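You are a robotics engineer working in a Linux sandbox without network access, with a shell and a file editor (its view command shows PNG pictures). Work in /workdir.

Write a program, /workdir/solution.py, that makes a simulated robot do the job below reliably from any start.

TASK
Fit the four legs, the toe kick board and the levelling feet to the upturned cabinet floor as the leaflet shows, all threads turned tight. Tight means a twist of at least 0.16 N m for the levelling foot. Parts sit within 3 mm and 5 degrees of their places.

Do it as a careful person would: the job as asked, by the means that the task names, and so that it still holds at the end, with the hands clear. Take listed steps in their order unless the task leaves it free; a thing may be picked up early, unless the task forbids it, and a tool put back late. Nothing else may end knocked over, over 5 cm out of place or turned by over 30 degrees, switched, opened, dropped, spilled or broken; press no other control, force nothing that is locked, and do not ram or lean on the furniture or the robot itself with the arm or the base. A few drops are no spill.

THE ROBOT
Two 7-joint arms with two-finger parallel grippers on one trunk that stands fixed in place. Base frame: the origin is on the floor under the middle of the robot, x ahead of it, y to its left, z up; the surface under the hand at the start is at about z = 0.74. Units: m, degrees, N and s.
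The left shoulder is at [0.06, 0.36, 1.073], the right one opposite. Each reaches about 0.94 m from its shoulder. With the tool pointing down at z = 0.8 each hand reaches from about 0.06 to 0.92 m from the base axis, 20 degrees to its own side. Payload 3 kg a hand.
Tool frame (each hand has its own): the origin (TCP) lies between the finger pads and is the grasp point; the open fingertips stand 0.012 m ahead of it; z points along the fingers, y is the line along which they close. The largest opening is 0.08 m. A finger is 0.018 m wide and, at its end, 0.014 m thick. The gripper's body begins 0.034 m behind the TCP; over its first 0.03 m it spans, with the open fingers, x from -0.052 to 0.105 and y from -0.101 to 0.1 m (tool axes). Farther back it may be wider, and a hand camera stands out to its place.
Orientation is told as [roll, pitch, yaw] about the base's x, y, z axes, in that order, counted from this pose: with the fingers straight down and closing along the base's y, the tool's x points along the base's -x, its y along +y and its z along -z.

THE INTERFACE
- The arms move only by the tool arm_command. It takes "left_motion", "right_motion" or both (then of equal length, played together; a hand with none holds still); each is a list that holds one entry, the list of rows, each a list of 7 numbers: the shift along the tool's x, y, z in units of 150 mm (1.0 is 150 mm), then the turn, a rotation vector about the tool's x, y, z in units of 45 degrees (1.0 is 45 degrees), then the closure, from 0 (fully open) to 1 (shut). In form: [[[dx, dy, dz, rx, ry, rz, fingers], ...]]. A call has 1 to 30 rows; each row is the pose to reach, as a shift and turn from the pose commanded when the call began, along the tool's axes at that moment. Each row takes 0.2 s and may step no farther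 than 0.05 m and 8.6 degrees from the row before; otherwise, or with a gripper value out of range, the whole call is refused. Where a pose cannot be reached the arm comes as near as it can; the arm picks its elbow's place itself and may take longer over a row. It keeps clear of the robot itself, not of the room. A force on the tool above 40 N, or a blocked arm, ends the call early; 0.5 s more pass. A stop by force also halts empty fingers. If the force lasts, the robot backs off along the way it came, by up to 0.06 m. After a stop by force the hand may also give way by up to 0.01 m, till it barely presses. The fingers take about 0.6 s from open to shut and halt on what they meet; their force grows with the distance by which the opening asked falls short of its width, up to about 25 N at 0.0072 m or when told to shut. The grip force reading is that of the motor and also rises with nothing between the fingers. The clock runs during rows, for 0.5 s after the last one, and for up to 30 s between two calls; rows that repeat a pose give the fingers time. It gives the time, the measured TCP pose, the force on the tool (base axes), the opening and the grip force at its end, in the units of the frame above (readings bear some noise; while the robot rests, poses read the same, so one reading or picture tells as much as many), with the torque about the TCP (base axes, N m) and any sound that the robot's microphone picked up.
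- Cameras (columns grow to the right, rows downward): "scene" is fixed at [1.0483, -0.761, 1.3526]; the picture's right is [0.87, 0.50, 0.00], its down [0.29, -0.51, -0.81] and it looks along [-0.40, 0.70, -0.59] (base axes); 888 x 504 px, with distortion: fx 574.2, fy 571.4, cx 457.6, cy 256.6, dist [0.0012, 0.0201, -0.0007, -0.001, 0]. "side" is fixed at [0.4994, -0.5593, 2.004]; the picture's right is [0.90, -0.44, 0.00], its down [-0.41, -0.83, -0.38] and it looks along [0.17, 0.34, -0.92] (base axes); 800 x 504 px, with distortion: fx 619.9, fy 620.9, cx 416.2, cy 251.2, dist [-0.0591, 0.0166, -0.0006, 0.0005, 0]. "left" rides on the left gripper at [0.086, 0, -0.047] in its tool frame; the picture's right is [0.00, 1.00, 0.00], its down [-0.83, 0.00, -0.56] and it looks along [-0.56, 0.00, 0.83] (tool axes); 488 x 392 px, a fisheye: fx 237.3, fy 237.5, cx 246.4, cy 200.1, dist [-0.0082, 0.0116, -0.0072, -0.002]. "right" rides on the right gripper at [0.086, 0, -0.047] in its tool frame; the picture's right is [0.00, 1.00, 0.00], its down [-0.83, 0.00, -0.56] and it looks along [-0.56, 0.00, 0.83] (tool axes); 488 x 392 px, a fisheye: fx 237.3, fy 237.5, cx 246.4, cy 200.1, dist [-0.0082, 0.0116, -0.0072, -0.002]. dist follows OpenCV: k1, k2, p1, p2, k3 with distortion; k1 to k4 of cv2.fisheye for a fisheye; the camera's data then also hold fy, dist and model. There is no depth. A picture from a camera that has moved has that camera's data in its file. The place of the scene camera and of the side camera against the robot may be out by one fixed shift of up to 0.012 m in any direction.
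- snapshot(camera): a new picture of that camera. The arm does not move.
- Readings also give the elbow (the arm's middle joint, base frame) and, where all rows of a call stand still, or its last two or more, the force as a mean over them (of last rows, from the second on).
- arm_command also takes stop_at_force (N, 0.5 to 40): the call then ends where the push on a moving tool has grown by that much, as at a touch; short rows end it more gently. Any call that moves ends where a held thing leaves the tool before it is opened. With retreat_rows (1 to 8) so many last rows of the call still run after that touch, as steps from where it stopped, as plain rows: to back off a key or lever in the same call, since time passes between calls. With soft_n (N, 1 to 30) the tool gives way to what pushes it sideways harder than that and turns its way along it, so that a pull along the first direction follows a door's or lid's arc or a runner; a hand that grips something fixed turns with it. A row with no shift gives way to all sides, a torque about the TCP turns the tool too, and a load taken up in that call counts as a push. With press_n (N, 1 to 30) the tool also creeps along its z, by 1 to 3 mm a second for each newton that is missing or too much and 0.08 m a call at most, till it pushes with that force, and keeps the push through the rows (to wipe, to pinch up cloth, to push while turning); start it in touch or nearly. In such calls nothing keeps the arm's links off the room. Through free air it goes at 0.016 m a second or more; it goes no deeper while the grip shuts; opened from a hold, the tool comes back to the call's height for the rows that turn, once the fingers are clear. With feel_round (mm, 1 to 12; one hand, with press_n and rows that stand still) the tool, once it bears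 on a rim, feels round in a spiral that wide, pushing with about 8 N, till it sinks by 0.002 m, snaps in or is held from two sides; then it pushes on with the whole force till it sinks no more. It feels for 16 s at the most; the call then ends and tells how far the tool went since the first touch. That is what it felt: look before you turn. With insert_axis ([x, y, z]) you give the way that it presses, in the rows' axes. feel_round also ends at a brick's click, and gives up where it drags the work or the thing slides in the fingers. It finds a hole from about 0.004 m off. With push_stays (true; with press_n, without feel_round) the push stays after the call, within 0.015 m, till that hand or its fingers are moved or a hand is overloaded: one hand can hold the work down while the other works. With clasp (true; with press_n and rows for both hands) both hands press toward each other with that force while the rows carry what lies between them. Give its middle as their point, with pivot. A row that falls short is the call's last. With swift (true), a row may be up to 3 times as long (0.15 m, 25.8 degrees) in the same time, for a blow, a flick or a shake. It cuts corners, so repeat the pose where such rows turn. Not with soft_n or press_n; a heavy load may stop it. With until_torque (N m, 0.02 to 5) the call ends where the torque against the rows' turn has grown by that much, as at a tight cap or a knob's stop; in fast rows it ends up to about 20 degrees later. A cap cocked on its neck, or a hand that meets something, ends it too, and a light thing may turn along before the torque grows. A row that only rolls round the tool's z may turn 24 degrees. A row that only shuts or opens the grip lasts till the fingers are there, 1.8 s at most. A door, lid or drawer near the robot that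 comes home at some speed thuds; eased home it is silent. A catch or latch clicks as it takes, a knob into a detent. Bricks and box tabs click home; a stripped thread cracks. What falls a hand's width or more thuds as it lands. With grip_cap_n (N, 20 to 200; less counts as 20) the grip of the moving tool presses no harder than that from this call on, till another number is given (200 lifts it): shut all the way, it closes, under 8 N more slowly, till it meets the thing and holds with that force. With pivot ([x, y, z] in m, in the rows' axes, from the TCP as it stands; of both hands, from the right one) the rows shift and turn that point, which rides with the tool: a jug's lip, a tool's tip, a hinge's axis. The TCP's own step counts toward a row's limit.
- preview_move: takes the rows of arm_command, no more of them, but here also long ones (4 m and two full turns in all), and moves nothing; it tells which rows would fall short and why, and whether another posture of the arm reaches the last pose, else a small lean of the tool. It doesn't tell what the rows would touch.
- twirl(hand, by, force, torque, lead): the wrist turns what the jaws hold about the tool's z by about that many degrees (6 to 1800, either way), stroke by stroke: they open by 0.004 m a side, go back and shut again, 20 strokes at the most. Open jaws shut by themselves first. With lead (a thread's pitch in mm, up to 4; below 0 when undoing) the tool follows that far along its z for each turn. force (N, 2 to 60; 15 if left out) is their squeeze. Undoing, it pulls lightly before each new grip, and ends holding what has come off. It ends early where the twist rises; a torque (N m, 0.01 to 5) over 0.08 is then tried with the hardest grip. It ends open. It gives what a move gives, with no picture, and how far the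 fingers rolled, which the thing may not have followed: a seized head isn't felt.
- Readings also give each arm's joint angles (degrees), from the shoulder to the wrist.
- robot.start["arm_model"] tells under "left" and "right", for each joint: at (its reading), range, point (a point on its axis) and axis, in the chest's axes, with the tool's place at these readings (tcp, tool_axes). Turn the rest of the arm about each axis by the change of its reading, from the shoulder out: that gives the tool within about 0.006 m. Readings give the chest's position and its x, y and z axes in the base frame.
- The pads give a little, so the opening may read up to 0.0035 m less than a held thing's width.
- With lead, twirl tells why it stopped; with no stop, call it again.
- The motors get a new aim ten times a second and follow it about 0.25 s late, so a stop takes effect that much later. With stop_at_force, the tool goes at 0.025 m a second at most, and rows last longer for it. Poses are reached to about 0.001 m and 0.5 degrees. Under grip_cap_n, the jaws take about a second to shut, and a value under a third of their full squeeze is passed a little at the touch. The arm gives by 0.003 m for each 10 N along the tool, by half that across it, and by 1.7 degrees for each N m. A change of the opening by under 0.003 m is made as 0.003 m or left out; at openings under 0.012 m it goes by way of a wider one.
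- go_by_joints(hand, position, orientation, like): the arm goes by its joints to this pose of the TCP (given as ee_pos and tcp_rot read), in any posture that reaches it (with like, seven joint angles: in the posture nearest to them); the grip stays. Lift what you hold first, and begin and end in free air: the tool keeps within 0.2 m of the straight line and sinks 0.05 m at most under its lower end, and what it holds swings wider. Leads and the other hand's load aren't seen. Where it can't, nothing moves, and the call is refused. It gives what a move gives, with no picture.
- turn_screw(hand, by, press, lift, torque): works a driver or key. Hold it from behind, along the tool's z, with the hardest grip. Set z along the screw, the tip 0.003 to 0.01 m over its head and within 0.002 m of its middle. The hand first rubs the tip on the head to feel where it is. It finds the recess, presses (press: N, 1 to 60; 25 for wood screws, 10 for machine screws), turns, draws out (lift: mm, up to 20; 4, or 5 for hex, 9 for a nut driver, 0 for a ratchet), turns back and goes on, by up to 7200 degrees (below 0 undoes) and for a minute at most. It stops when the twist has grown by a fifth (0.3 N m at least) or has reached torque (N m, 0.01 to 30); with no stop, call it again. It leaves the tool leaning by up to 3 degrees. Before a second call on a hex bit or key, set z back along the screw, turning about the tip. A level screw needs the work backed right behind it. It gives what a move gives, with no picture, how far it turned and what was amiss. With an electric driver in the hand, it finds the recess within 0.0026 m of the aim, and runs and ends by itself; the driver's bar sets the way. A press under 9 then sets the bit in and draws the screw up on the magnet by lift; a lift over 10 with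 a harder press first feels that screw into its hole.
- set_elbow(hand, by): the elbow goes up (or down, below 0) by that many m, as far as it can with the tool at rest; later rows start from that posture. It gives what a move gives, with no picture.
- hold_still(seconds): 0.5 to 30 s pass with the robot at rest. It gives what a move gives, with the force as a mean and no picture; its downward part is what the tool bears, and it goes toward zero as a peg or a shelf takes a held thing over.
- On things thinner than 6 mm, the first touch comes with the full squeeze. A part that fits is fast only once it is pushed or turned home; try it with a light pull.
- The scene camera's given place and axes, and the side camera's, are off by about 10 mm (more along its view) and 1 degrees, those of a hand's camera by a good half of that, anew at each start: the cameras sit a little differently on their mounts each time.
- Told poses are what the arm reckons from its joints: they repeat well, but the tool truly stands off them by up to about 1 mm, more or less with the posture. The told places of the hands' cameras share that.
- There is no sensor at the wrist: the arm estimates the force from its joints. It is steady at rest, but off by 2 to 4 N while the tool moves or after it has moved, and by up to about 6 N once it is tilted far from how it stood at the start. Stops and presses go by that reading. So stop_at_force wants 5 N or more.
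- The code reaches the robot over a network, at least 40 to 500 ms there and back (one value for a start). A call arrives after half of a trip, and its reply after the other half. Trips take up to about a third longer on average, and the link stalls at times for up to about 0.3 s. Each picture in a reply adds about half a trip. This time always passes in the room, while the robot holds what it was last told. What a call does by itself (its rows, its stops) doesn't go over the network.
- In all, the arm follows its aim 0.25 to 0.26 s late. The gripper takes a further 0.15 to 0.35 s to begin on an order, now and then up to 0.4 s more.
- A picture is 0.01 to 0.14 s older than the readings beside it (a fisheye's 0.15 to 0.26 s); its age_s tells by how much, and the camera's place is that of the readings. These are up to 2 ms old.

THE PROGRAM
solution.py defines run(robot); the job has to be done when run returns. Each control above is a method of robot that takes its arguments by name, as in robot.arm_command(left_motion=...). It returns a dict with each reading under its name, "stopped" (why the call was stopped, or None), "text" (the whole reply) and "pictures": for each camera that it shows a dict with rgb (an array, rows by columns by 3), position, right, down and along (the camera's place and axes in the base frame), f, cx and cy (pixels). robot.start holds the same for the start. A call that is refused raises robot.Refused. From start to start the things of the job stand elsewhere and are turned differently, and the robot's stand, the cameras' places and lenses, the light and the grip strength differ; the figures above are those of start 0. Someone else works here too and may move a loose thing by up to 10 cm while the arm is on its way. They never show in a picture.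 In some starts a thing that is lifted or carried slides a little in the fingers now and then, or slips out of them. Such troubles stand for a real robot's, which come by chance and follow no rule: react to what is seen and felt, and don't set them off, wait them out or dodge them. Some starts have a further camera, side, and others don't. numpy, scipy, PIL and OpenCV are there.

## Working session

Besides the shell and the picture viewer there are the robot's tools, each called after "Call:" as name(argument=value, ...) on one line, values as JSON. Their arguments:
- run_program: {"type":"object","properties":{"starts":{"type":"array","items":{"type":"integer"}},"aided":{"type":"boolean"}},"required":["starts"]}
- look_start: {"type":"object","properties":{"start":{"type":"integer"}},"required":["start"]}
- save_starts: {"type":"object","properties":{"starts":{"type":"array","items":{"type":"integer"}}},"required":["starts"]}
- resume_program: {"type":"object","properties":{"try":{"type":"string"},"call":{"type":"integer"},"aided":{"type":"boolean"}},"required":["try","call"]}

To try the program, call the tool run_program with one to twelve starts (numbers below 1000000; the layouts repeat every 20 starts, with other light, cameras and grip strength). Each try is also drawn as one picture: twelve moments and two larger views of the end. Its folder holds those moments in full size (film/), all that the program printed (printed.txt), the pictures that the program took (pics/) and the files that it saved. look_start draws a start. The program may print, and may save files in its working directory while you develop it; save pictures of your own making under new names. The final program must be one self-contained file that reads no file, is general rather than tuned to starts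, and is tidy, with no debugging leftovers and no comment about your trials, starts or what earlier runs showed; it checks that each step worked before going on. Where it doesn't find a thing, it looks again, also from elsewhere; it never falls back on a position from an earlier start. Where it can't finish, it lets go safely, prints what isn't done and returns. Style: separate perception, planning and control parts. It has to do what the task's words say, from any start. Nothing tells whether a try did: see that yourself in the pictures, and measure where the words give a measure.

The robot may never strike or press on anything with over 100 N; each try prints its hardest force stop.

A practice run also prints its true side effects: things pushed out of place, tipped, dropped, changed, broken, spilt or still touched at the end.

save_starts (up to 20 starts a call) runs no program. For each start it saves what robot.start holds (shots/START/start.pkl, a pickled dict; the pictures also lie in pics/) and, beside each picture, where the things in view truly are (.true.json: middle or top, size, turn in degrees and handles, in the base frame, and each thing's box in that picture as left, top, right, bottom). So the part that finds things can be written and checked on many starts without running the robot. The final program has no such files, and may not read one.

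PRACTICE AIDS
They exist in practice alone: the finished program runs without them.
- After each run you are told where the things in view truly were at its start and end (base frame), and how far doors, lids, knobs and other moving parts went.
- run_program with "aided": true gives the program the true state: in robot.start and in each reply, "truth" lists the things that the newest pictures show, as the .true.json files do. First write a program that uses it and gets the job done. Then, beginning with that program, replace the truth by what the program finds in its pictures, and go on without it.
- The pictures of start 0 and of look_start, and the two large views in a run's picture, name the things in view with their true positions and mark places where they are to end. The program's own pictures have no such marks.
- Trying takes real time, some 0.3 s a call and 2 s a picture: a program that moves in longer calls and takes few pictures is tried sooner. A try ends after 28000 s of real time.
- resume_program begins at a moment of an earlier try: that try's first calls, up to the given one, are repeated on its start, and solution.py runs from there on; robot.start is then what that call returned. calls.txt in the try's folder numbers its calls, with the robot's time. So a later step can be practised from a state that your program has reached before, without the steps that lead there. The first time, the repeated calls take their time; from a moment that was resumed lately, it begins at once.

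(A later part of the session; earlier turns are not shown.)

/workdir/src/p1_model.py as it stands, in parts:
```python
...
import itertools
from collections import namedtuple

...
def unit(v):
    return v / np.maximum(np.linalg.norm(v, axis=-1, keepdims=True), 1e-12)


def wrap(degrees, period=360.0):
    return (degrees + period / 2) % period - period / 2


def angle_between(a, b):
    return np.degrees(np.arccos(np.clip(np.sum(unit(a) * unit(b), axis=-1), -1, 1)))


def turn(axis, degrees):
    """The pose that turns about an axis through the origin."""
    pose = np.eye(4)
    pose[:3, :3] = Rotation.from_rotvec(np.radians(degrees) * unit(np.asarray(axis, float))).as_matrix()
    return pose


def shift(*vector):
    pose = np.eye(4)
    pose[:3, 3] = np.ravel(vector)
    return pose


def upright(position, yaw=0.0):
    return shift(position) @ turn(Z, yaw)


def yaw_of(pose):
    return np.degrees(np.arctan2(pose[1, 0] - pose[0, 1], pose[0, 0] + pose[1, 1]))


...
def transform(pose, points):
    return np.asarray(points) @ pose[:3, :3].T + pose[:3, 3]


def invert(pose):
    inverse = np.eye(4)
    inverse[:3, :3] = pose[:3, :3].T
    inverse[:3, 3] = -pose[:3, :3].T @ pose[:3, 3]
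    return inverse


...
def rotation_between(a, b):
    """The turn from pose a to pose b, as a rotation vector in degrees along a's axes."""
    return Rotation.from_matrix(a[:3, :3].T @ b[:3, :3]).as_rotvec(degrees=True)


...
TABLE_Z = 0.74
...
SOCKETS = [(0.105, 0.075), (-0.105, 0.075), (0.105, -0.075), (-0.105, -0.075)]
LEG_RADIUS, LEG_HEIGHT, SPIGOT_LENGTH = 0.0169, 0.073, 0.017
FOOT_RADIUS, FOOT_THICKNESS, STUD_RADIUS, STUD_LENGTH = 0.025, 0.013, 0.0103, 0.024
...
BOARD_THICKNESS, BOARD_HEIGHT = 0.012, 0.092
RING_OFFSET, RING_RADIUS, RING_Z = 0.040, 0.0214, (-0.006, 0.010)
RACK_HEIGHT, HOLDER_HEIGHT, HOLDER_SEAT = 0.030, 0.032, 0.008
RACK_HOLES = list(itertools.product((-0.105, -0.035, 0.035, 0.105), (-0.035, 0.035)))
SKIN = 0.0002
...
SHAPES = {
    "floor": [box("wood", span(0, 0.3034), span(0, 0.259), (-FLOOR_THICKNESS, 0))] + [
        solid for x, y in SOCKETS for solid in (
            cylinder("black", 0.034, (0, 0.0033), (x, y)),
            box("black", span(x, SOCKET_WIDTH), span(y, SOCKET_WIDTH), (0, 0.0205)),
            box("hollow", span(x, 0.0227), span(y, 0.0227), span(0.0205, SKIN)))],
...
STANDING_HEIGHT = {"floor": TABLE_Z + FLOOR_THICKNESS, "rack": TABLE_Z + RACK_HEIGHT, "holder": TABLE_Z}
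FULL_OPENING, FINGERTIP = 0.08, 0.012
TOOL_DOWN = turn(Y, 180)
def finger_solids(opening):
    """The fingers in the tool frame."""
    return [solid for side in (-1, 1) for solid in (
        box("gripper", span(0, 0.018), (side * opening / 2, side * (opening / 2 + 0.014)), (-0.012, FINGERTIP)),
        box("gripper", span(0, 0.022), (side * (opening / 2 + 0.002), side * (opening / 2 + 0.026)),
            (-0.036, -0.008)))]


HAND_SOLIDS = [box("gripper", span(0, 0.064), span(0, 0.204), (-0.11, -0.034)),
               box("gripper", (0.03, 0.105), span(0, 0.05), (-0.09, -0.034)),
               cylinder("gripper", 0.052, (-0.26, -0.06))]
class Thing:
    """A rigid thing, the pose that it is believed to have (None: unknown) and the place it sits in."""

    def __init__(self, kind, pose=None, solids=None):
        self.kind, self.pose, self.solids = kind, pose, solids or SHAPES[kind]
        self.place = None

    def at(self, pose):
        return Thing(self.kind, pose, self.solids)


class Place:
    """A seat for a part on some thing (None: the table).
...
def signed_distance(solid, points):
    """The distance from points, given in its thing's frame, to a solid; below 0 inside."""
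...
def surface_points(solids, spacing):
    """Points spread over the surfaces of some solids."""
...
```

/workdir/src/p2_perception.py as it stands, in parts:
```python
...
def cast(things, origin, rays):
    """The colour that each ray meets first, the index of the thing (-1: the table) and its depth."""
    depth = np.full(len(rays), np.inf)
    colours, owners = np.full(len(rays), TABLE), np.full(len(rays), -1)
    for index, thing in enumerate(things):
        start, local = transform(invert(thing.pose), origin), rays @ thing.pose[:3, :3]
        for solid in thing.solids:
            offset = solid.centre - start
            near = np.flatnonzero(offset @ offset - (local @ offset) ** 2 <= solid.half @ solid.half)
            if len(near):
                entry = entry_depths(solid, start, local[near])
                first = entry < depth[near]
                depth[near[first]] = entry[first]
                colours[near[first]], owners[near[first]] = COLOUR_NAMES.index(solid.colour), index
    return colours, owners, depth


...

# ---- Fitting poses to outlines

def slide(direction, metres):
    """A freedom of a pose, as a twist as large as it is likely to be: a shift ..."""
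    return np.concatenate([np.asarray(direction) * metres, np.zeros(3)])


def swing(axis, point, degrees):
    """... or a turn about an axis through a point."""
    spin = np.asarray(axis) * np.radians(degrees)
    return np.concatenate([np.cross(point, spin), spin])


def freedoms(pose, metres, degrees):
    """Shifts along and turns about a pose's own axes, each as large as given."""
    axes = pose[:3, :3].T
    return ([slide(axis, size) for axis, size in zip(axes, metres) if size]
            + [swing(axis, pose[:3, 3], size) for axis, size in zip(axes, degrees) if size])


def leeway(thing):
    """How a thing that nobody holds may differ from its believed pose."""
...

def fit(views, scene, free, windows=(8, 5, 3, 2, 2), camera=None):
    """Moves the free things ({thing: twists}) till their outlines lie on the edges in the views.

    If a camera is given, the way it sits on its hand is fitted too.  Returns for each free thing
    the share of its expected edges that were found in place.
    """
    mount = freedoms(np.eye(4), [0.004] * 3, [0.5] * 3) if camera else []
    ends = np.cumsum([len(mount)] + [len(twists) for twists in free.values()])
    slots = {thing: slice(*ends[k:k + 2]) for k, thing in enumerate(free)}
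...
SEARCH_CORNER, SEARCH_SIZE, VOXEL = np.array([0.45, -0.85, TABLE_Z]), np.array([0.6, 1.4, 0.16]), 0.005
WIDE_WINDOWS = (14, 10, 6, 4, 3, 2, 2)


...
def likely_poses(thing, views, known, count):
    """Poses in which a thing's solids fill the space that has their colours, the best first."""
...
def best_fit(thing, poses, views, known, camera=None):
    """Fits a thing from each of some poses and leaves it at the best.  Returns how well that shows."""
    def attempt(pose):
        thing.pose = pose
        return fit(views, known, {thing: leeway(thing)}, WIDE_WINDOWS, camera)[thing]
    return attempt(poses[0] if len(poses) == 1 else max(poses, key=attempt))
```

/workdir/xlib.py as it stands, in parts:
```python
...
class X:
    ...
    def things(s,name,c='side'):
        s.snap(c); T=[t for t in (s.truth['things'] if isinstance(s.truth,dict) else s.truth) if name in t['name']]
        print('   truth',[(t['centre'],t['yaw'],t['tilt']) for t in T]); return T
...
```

```bash
cd /workdir && python - <<'E'
p='/workdir/src/p2_perception.py'; s=open(p).read()
s=s.replace("depth = np.full(len(rays), np.inf)","depth = np.full(len(rays), 10.0)")
s=s.rstrip()+'''


def end_for_end(thing, pose):
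    """The pose in which a thing takes up about the same space, turned over."""
    middle = thing.solids[0].centre
    return pose @ shift(middle) @ turn(Y, 180) @ shift(-middle)


# ---- What is believed about the things on the table

SEEN, CLEARLY_SEEN = 0.5, 0.8
QUARTER_TURNS, ANY_TURN = range(0, 360, 90), range(0, 360, 30)


class Scene:
    """The things on the table, kept up to date from the views."""

    def __init__(self):
        self.floor, self.rack, self.holder, self.board = map(Thing, ("floor", "rack", "holder", "board"))
        self.legs = [Thing("leg") for _ in SOCKETS]
        self.feet = [Thing("foot") for _ in SOCKETS]
        self.things = [self.floor, self.rack, self.holder, self.board] + self.legs + self.feet
        self.stands = {
            "leg": [Place(self.rack, shift(x, y, 0), QUARTER_TURNS, SPIGOT_LENGTH) for x, y in RACK_HOLES if y > 0],
            "foot": [Place(self.rack, shift(x, y, 0), ANY_TURN, STUD_LENGTH) for x, y in RACK_HOLES if y < 0],
            "board": [Place(self.holder, shift(0, 0, HOLDER_SEAT + BOARD_HEIGHT / 2), (0, 180),
                            HOLDER_HEIGHT - HOLDER_SEAT)]}
        self.views = deque(maxlen=16)

    def known(self, *but):
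        return [thing for thing in self.things if thing.pose is not None and thing not in but]

    def occupant(self, place):
        return next((thing for thing in self.things if thing.place is place), None)

    def riders(self, base):
        """All that sits on a thing, and on that."""
        direct = [thing for thing in self.known() if thing.place and thing.place.base is base]
        return direct + [rider for thing in direct for rider in self.riders(thing)]

    def move(self, thing, pose):
        """Notes a new pose for a thing; what sits on it goes along."""
        if thing.pose is not None:
            change = pose @ invert(thing.pose)
            for rider in self.riders(thing):
                rider.pose = change @ rider.pose
        thing.pose = pose

    def forget(self, thing):
        for lost in [thing] + self.riders(thing):
            lost.pose = lost.place = None

    def refit(self, views, things):
        """Corrects the poses of things that are about as believed.  Returns whether all of them showed."""
        shown = True
        for thing in things:
            start = thing.pose
            if thing.kind in STANDING_HEIGHT:
                start = upright([*start[:2, 3], STANDING_HEIGHT[thing.kind]], yaw_of(start))
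            trial = thing.at(start, thing.place)
            if fit(views, self.known(thing), {trial: leeway(trial)}, WINDOWS)[trial] >= SEEN:
                self.move(thing, trial.pose)
            else:
                shown = False
        return shown

    def refit_held(self, view, part):
        """Finds how a part lies in the fingers, where it may have slid.  Returns whether it showed."""
        tool, known = view.gripper.pose, self.known(part)

        def attempt(pose):
            trial = part.at(pose)
            twists = freedoms(tool, (0.002, 0.0007, 0.003), (0.3, 2.5, 0.3))
            if part.kind == "leg":
                twists.append(swing(pose[:3, 2], pose[:3, 3], 4))
            return fit([view], known, {trial: twists}, WINDOWS)[trial], trial.pose

        results = [attempt(part.pose)]
        if results[0][0] < CLEARLY_SEEN:
            results += [attempt(shift(0, 0, -slid) @ part.pose @ invert(part.pose) @ tool @ turn(Y, tipped)
                                @ invert(tool) @ part.pose)
                        for slid in np.arange(0, 0.04, 0.004) for tipped in (0, -10, 10)]
        quality, pose = max(results, key=lambda result: result[0])
        if quality >= SEEN:
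            part.pose = pose
        return quality >= SEEN

    def refit_spigot(self, view, leg):
        """Finds which way the square spigot of a held leg is turned."""
        known = self.known(leg) + [Thing("leg", leg.pose, leg.solids[:1])]

        def attempt(spin):
            trial = Thing("leg", leg.pose @ turn(Z, spin), leg.solids[1:2])
            twists = [swing(leg.pose[:3, 2], leg.pose[:3, 3], 8)] + freedoms(leg.pose, [0.0003] * 3, [0] * 3)
            return fit([view], known, {trial: twists}, WINDOWS[1:])[trial], rotation_between(leg.pose, trial.pose)[2]

        quality, spin = max(map(attempt, range(-45, 45, 10)))
        if quality >= SEEN:
            leg.pose = leg.pose @ turn(Z, spin)

    def search(self, views, thing, camera=None):
        """Searches the whole table for a thing.  Returns whether it was found."""
        known, trial = self.known(thing, *self.riders(thing)), thing.at(None)
        if thing is self.rack:
            trial.solids = thing.solids + [
                solid._replace(centre=solid.centre + place.offset[:3, 3])
                for kind in ("leg", "foot") for place in self.stands[kind] for solid in SHAPES[kind][:1]]
        poses = likely_poses(trial, views, known, 5)
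        if thing.kind not in STANDING_HEIGHT:
            poses += [end_for_end(thing, pose) for pose in poses]
        if best_fit(trial, poses, views, known, camera) < SEEN:
            return False
        if thing is self.floor:
            facing = -90 if thing.pose is None else yaw_of(thing.pose)
            if abs(wrap(yaw_of(trial.pose) - facing)) > 90:
                trial.pose = trial.pose @ turn(Z, 180)
        self.move(thing, trial.pose)
        return True

    def take_stock(self, views, parts):
        """Notes which of the parts stand in their stands."""
        for part, place in zip(parts, self.stands[parts[0].kind]):
            part.pose, part.place = place.pose(), place
        for part in parts:
            if not self.refit(views, [part]):
                self.forget(part)
'''
s=s.replace("WIDE_WINDOWS = (14, 10, 6, 4, 3, 2, 2)\n","").replace("def fit(views, scene, free, windows=(8, 5, 3, 2, 2), camera=None):","def fit(views, scene, free, windows, camera=None):")
s=s.replace("# ---- Fitting poses to outlines\n","# ---- Fitting poses to outlines\n\n# How many pixels from an expected edge the real one is looked for, round by round.\nWINDOWS, WIDE_WINDOWS = (9, 5, 3, 2, 2), (14, 14, 10, 6, 4, 3, 2, 2)\n\n")
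s=s.replace("shift(0, 0, -slid) @ part.pose @ invert(part.pose) @ tool @ turn(Y, tipped)\n                                @ invert(tool) @ part.pose)","shift(0, 0, -slid) @ tool @ turn(Y, tipped) @ invert(tool) @ part.pose)")
open(p,'w').write(s)
p='/workdir/src/p1_model.py'; s=open(p).read()
s=s.replace("from collections import namedtuple","from collections import deque, namedtuple")
s=s.replace('''    def __init__(self, kind, pose=None, solids=None):
        self.kind, self.pose, self.solids = kind, pose, solids or SHAPES[kind]
        self.place = None

    def at(self, pose):
        return Thing(self.kind, pose, self.solids)
''','''    def __init__(self, kind, pose=None, solids=None, place=None):
        self.kind, self.pose, self.solids, self.place = kind, pose, solids or SHAPES[kind], place

    def at(self, pose, place=None):
        return Thing(self.kind, pose, self.solids, place)
''')
open(p,'w').write(s)
E
cat > src/p3_planning.py <<'E'
# =============================================================================================
# Planning
# =============================================================================================

WRIST_BACK, WRIST_OFFSET, WRIST_RADIUS, ARM_LENGTH = 0.207, 0.088, 0.06, 0.719
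MOST_TILT, MOST_ROLL, LEAST_SPARE = 66, 150, 0.004
HAND_POINTS = surface_points(HAND_SOLIDS, 0.06)
FINGER_POINTS = surface_points(finger_solids(0.05), 0.06)


def tool_at(position, heading=0.0, tilt=0.0):
    """A tool pose whose fingers point down and, by the tilt, toward the heading."""
    return upright(position, heading) @ turn(Y, -tilt) @ TOOL_DOWN


def raised(pose, metres):
    return shift(0, 0, metres) @ pose


class Reach:
    """Where an arm can take its tool.  The methods take one pose or many."""

    def __init__(self, shoulder):
        self.shoulder, self.side = shoulder, np.sign(shoulder[1])
        self.rest = tool_at(shoulder + (0.44, 0.09 * self.side, -0.02))

    def _inward(self, tools):
        """The direction across the tool in which the wrist stands off toward the shoulder."""
        along, back = tools[..., :3, 2], self.shoulder - tools[..., :3, 3]
        return unit(back - along * np.sum(back * along, axis=-1, keepdims=True))

    def wrist(self, tools):
        return tools[..., :3, 3] - WRIST_BACK * tools[..., :3, 2] + WRIST_OFFSET * self._inward(tools)

    def spare(self, tools):
        """By how much the arm could stretch farther."""
        return ARM_LENGTH - np.linalg.norm(self.wrist(tools) - self.shoulder, axis=-1)

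    def roll(self, tools):
        """How far the last joint is from the middle of its range."""
        inward = self._inward(tools)
        sine, cosine = (np.sum(inward * tools[..., :3, axis], axis=-1) for axis in (1, 0))
        return wrap(np.degrees(np.arctan2(sine, cosine)) + 45 * self.side)

    def heading(self, position):
        return np.degrees(np.arctan2(position[1] - self.shoulder[1], position[0] - self.shoulder[0]))

    def strain(self, tools):
        """How awkward tool poses are; inf where they are out of reach or meet the table."""
        tilt, spare, roll = angle_between(tools[..., :3, 2], -Z), self.spare(tools), self.roll(tools)
        lowest = [(tools[..., 2, :3] @ points.T).min(axis=-1) + tools[..., 2, 3] - TABLE_Z
                  for points in (FINGER_POINTS, HAND_POINTS)]
        possible = ((tilt < MOST_TILT) & (spare > LEAST_SPARE) & (np.abs(roll) < MOST_ROLL)
                    & (lowest[0] > 0.001) & (lowest[1] > 0.005)
                    & (self.wrist(tools)[..., 2] > TABLE_Z + WRIST_RADIUS))
        cost = (tilt / 25) ** 2 + ((roll - 45 * self.side) / 200) ** 2 + np.maximum(0.018 - spare, 0) / 0.02
        return np.where(possible, cost, np.inf)

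    def between(self, start, goal, count=40):
        """Poses on the straight way between two, turning the way round that the last joint allows."""
        poses = []
        for share in np.linspace(0, 1, count):
            along = unit((1 - share) * start[:3, 2] + share * goal[:3, 2])
            pose = shift((1 - share) * start[:3, 3] + share * goal[:3, 3])
            across = unit(np.cross(along, -X))
            pose[:3, :3] = np.column_stack([np.cross(across, along), across, along])
            roll = (1 - share) * self.roll(start) + share * self.roll(goal)
            poses.append(pose @ turn(Z, self.roll(pose) - roll))
        return np.array(poses)

    def vantages(self, centre):
        """Tool poses from which the camera sees a spot on the table from several sides."""
        poses = []
        for turned, tilt, height in ((80 * self.side, 0, 0.93), (0, 0, 0.99), (0, 28, 0.95), (-95 * self.side, 0, 0.93)):
            heading = self.heading(centre) + turned
            pose = tool_at(transform(upright([*centre[:2], height], heading), (-0.05 - 0.004 * tilt, 0, 0)), heading, tilt)
            while self.spare(pose) < 0.02:
                pose[:2, 3] += 0.01 * unit(self.shoulder - pose[:3, 3])[:2]
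            poses.append(pose)
        return poses


# ---- Keeping clear of things

class Obstacles:
    """Points on the surfaces of some things."""

    surfaces = {kind: surface_points([solid for solid in solids if solid.half.min() > SKIN], 0.008)
                for kind, solids in SHAPES.items()}

    def __init__(self, things):
        self.points = np.vstack([np.zeros((0, 3))] + [transform(thing.pose, self.surfaces[thing.kind])
                                                      for thing in things])

    def gap(self, solids, pose, most=0.1):
        """The distance to some solids at a pose, up to a limit."""
        low = np.min([solid.centre - solid.half for solid in solids], axis=0) - most
        high = np.max([solid.centre + solid.half for solid in solids], axis=0) + most
        points = transform(invert(pose), self.points)
        points = points[np.all((points > low) & (points < high), axis=1)]
        return min(signed_distance(solid, points).min(initial=most) for solid in solids)

    def admit(self, reach, tool, opening, margin=0.0007):
        """Whether the fingers, the hand and the wrist have room."""
        wide = margin + 0.005
        return (self.gap(finger_solids(opening), tool, margin) >= margin and self.gap(HAND_SOLIDS, tool, wide) >= wide
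                and np.linalg.norm(self.points - reach.wrist(tool), axis=1).min(initial=1) > WRIST_RADIUS + margin)


def route(reach, start, goal, opening, obstacles, load=None):
    """Waypoints that go up no higher than it takes to pass over everything, across, and down."""
    def passable(tool):
        if not obstacles.admit(reach, tool, opening, 0.012):
            return False
        if load is None:
            return True
        hanging = raised(tool @ invert(start) @ load.pose, -0.015)
        return (obstacles.gap(load.solids, hanging, 0.012) >= 0.012
                and transform(hanging, obstacles.surfaces[load.kind])[:, 2].min() > TABLE_Z + 0.012)

    crossing = reach.between(start, goal)
    for height in np.arange(min(start[2, 3], goal[2, 3]), 1.05, 0.01):
        crossing[:, 2, 3] = np.maximum(crossing[:, 2, 3], height)
        if all(map(passable, crossing[::2])):
            break
    return [*crossing, goal]


# ---- Grasps, as tool poses in the frame of the part

# The approach is where the fingers shut; the hold is where the tool then is against the part.
Grasp = namedtuple("Grasp", "approach hold opening cost")
TILTS = [*range(-40, 41, 5), *range(-140, -45, 10), *range(50, 141, 10)]
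FINGER_ROOM = 0.024


def round_grasps(point, width, backs, cost=0.0, headings=range(0, 360, 15), tilts=TILTS):
    """Grasps across a round body from all sides; backs tells what it costs to stay back by so much."""
    return [Grasp(pose, pose, min(width + FINGER_ROOM, FULL_OPENING), cost + extra)
            for heading in headings for tilt in tilts for tool in [tool_at(point, heading, tilt)]
            for back, extra in backs.items() for pose in [tool @ shift(0, 0, -back)]]


def plate_grasps():
    """Grasps on the board's upper edge.  Taken askew, the plate turns flat to the pads as they shut."""
    grasps = []
    for x, heading, tilt, askew in itertools.product((0, -0.04, 0.04), (0, 180), (0, -15, 15), range(-45, 46, 9)):
        hold = tool_at((x, 0, BOARD_HEIGHT / 2 - 0.022 + 0.00015 * abs(tilt)), heading, tilt)
        approach = hold @ shift(0, 0, -0.004 * bool(askew)) @ turn(X, askew)
        grasps.append(Grasp(approach, hold, 0.04 + abs(askew) * 0.0008, abs(x) * 30 + abs(askew) / 9))
    return grasps


GRASPS = {
    "leg": round_grasps((0, 0, LEG_HEIGHT - 0.025), 2 * LEG_RADIUS, {0: 0, 0.003: 0.2, 0.006: 0.5}),
    "foot": (round_grasps((0, 0, FOOT_THICKNESS / 2), 2 * FOOT_RADIUS, {0: 0, 0.007: 0.1, 0.0095: 0.3, 0.012: 1})
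             + round_grasps((0, 0, -0.013), 2 * STUD_RADIUS, {0: 0}, 1, tilts=range(-140, 141, 10))),
    "board": plate_grasps() + [
        grasp for x in (-0.105, 0.105)
        for grasp in round_grasps((x, -RING_OFFSET, np.mean(RING_Z)), 2 * RING_RADIUS, {0: 0, 0.004: 0.5}, 4, (-90, 90))],
}


# ---- Choosing what goes where

HOVER = 0.055
Move = namedtuple("Move", "cost arm part grasp place yaw")
Options = namedtuple("Options", "costs moves")

# How far from upright a part is let go on the table, and how it then lies.
RESTS = {"leg": [(90, 90)], "foot": [(56, 56), (75, 56)], "board": [(-90, -90)]}


class Planner:
    """Chooses arms, grasps and places from what is believed about the scene."""

    def __init__(self, scene, arms):
        self.scene, self.arms = scene, arms

    def _reachable(self, part, places, arms, grasps, picking=True):
        """All moves of a part to the places that the arms' reach allows, the cheapest first."""
        approaches, holds, _, costs = (np.array(column) for column in zip(*grasps))
        targets = [(arm, place, yaw) for arm in arms for place in places for yaw in place.yaws]
        pick = {arm: costs + (arm.reach.strain(part.pose @ approaches) if picking else 0) for arm in arms}
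        table = np.full((len(targets), len(grasps)), np.inf)
        for row, (arm, place, yaw) in zip(table, targets):
            usable = np.isfinite(pick[arm])
            row[usable] = pick[arm][usable] + arm.reach.strain(place.pose(yaw) @ holds[usable])
        finite = np.flatnonzero(np.isfinite(table))
        for index in finite[np.argsort(table.flat[finite])]:
            arm, place, yaw = targets[index // len(grasps)]
            yield Move(table.flat[index], arm, part, grasps[index % len(grasps)], place, yaw)

    def moves(self, part, places, held_by=None, grasp=None):
        """The moves of a part to the places for which there is also room, the cheapest first."""
        around = Obstacles(self.scene.known(*self.scene.things[:0], *self._the(part)))
        before = Obstacles(self.scene.known(*self._the(part)) + [part])
        pickable, trials = {}, 0
        arms, grasps = ([held_by], [grasp]) if held_by else (self.arms, GRASPS[part.kind])
        for move in self._reachable(part, places, arms, grasps, not held_by):
            key, reach, opening = (move.arm, id(move.grasp)), move.arm.reach, move.grasp.opening
            if key not in pickable:
                tool = part.pose @ move.grasp.approach
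                pickable[key] = held_by or all(before.admit(reach, raised(tool, rise), opening) for rise in (0, 0.03))
            if pickable[key]:
                if around.admit(reach, move.place.pose(move.yaw) @ move.grasp.hold, opening):
                    yield move
                trials += 1
            if trials > 200:
                return
E
```

```text
(no output)
```

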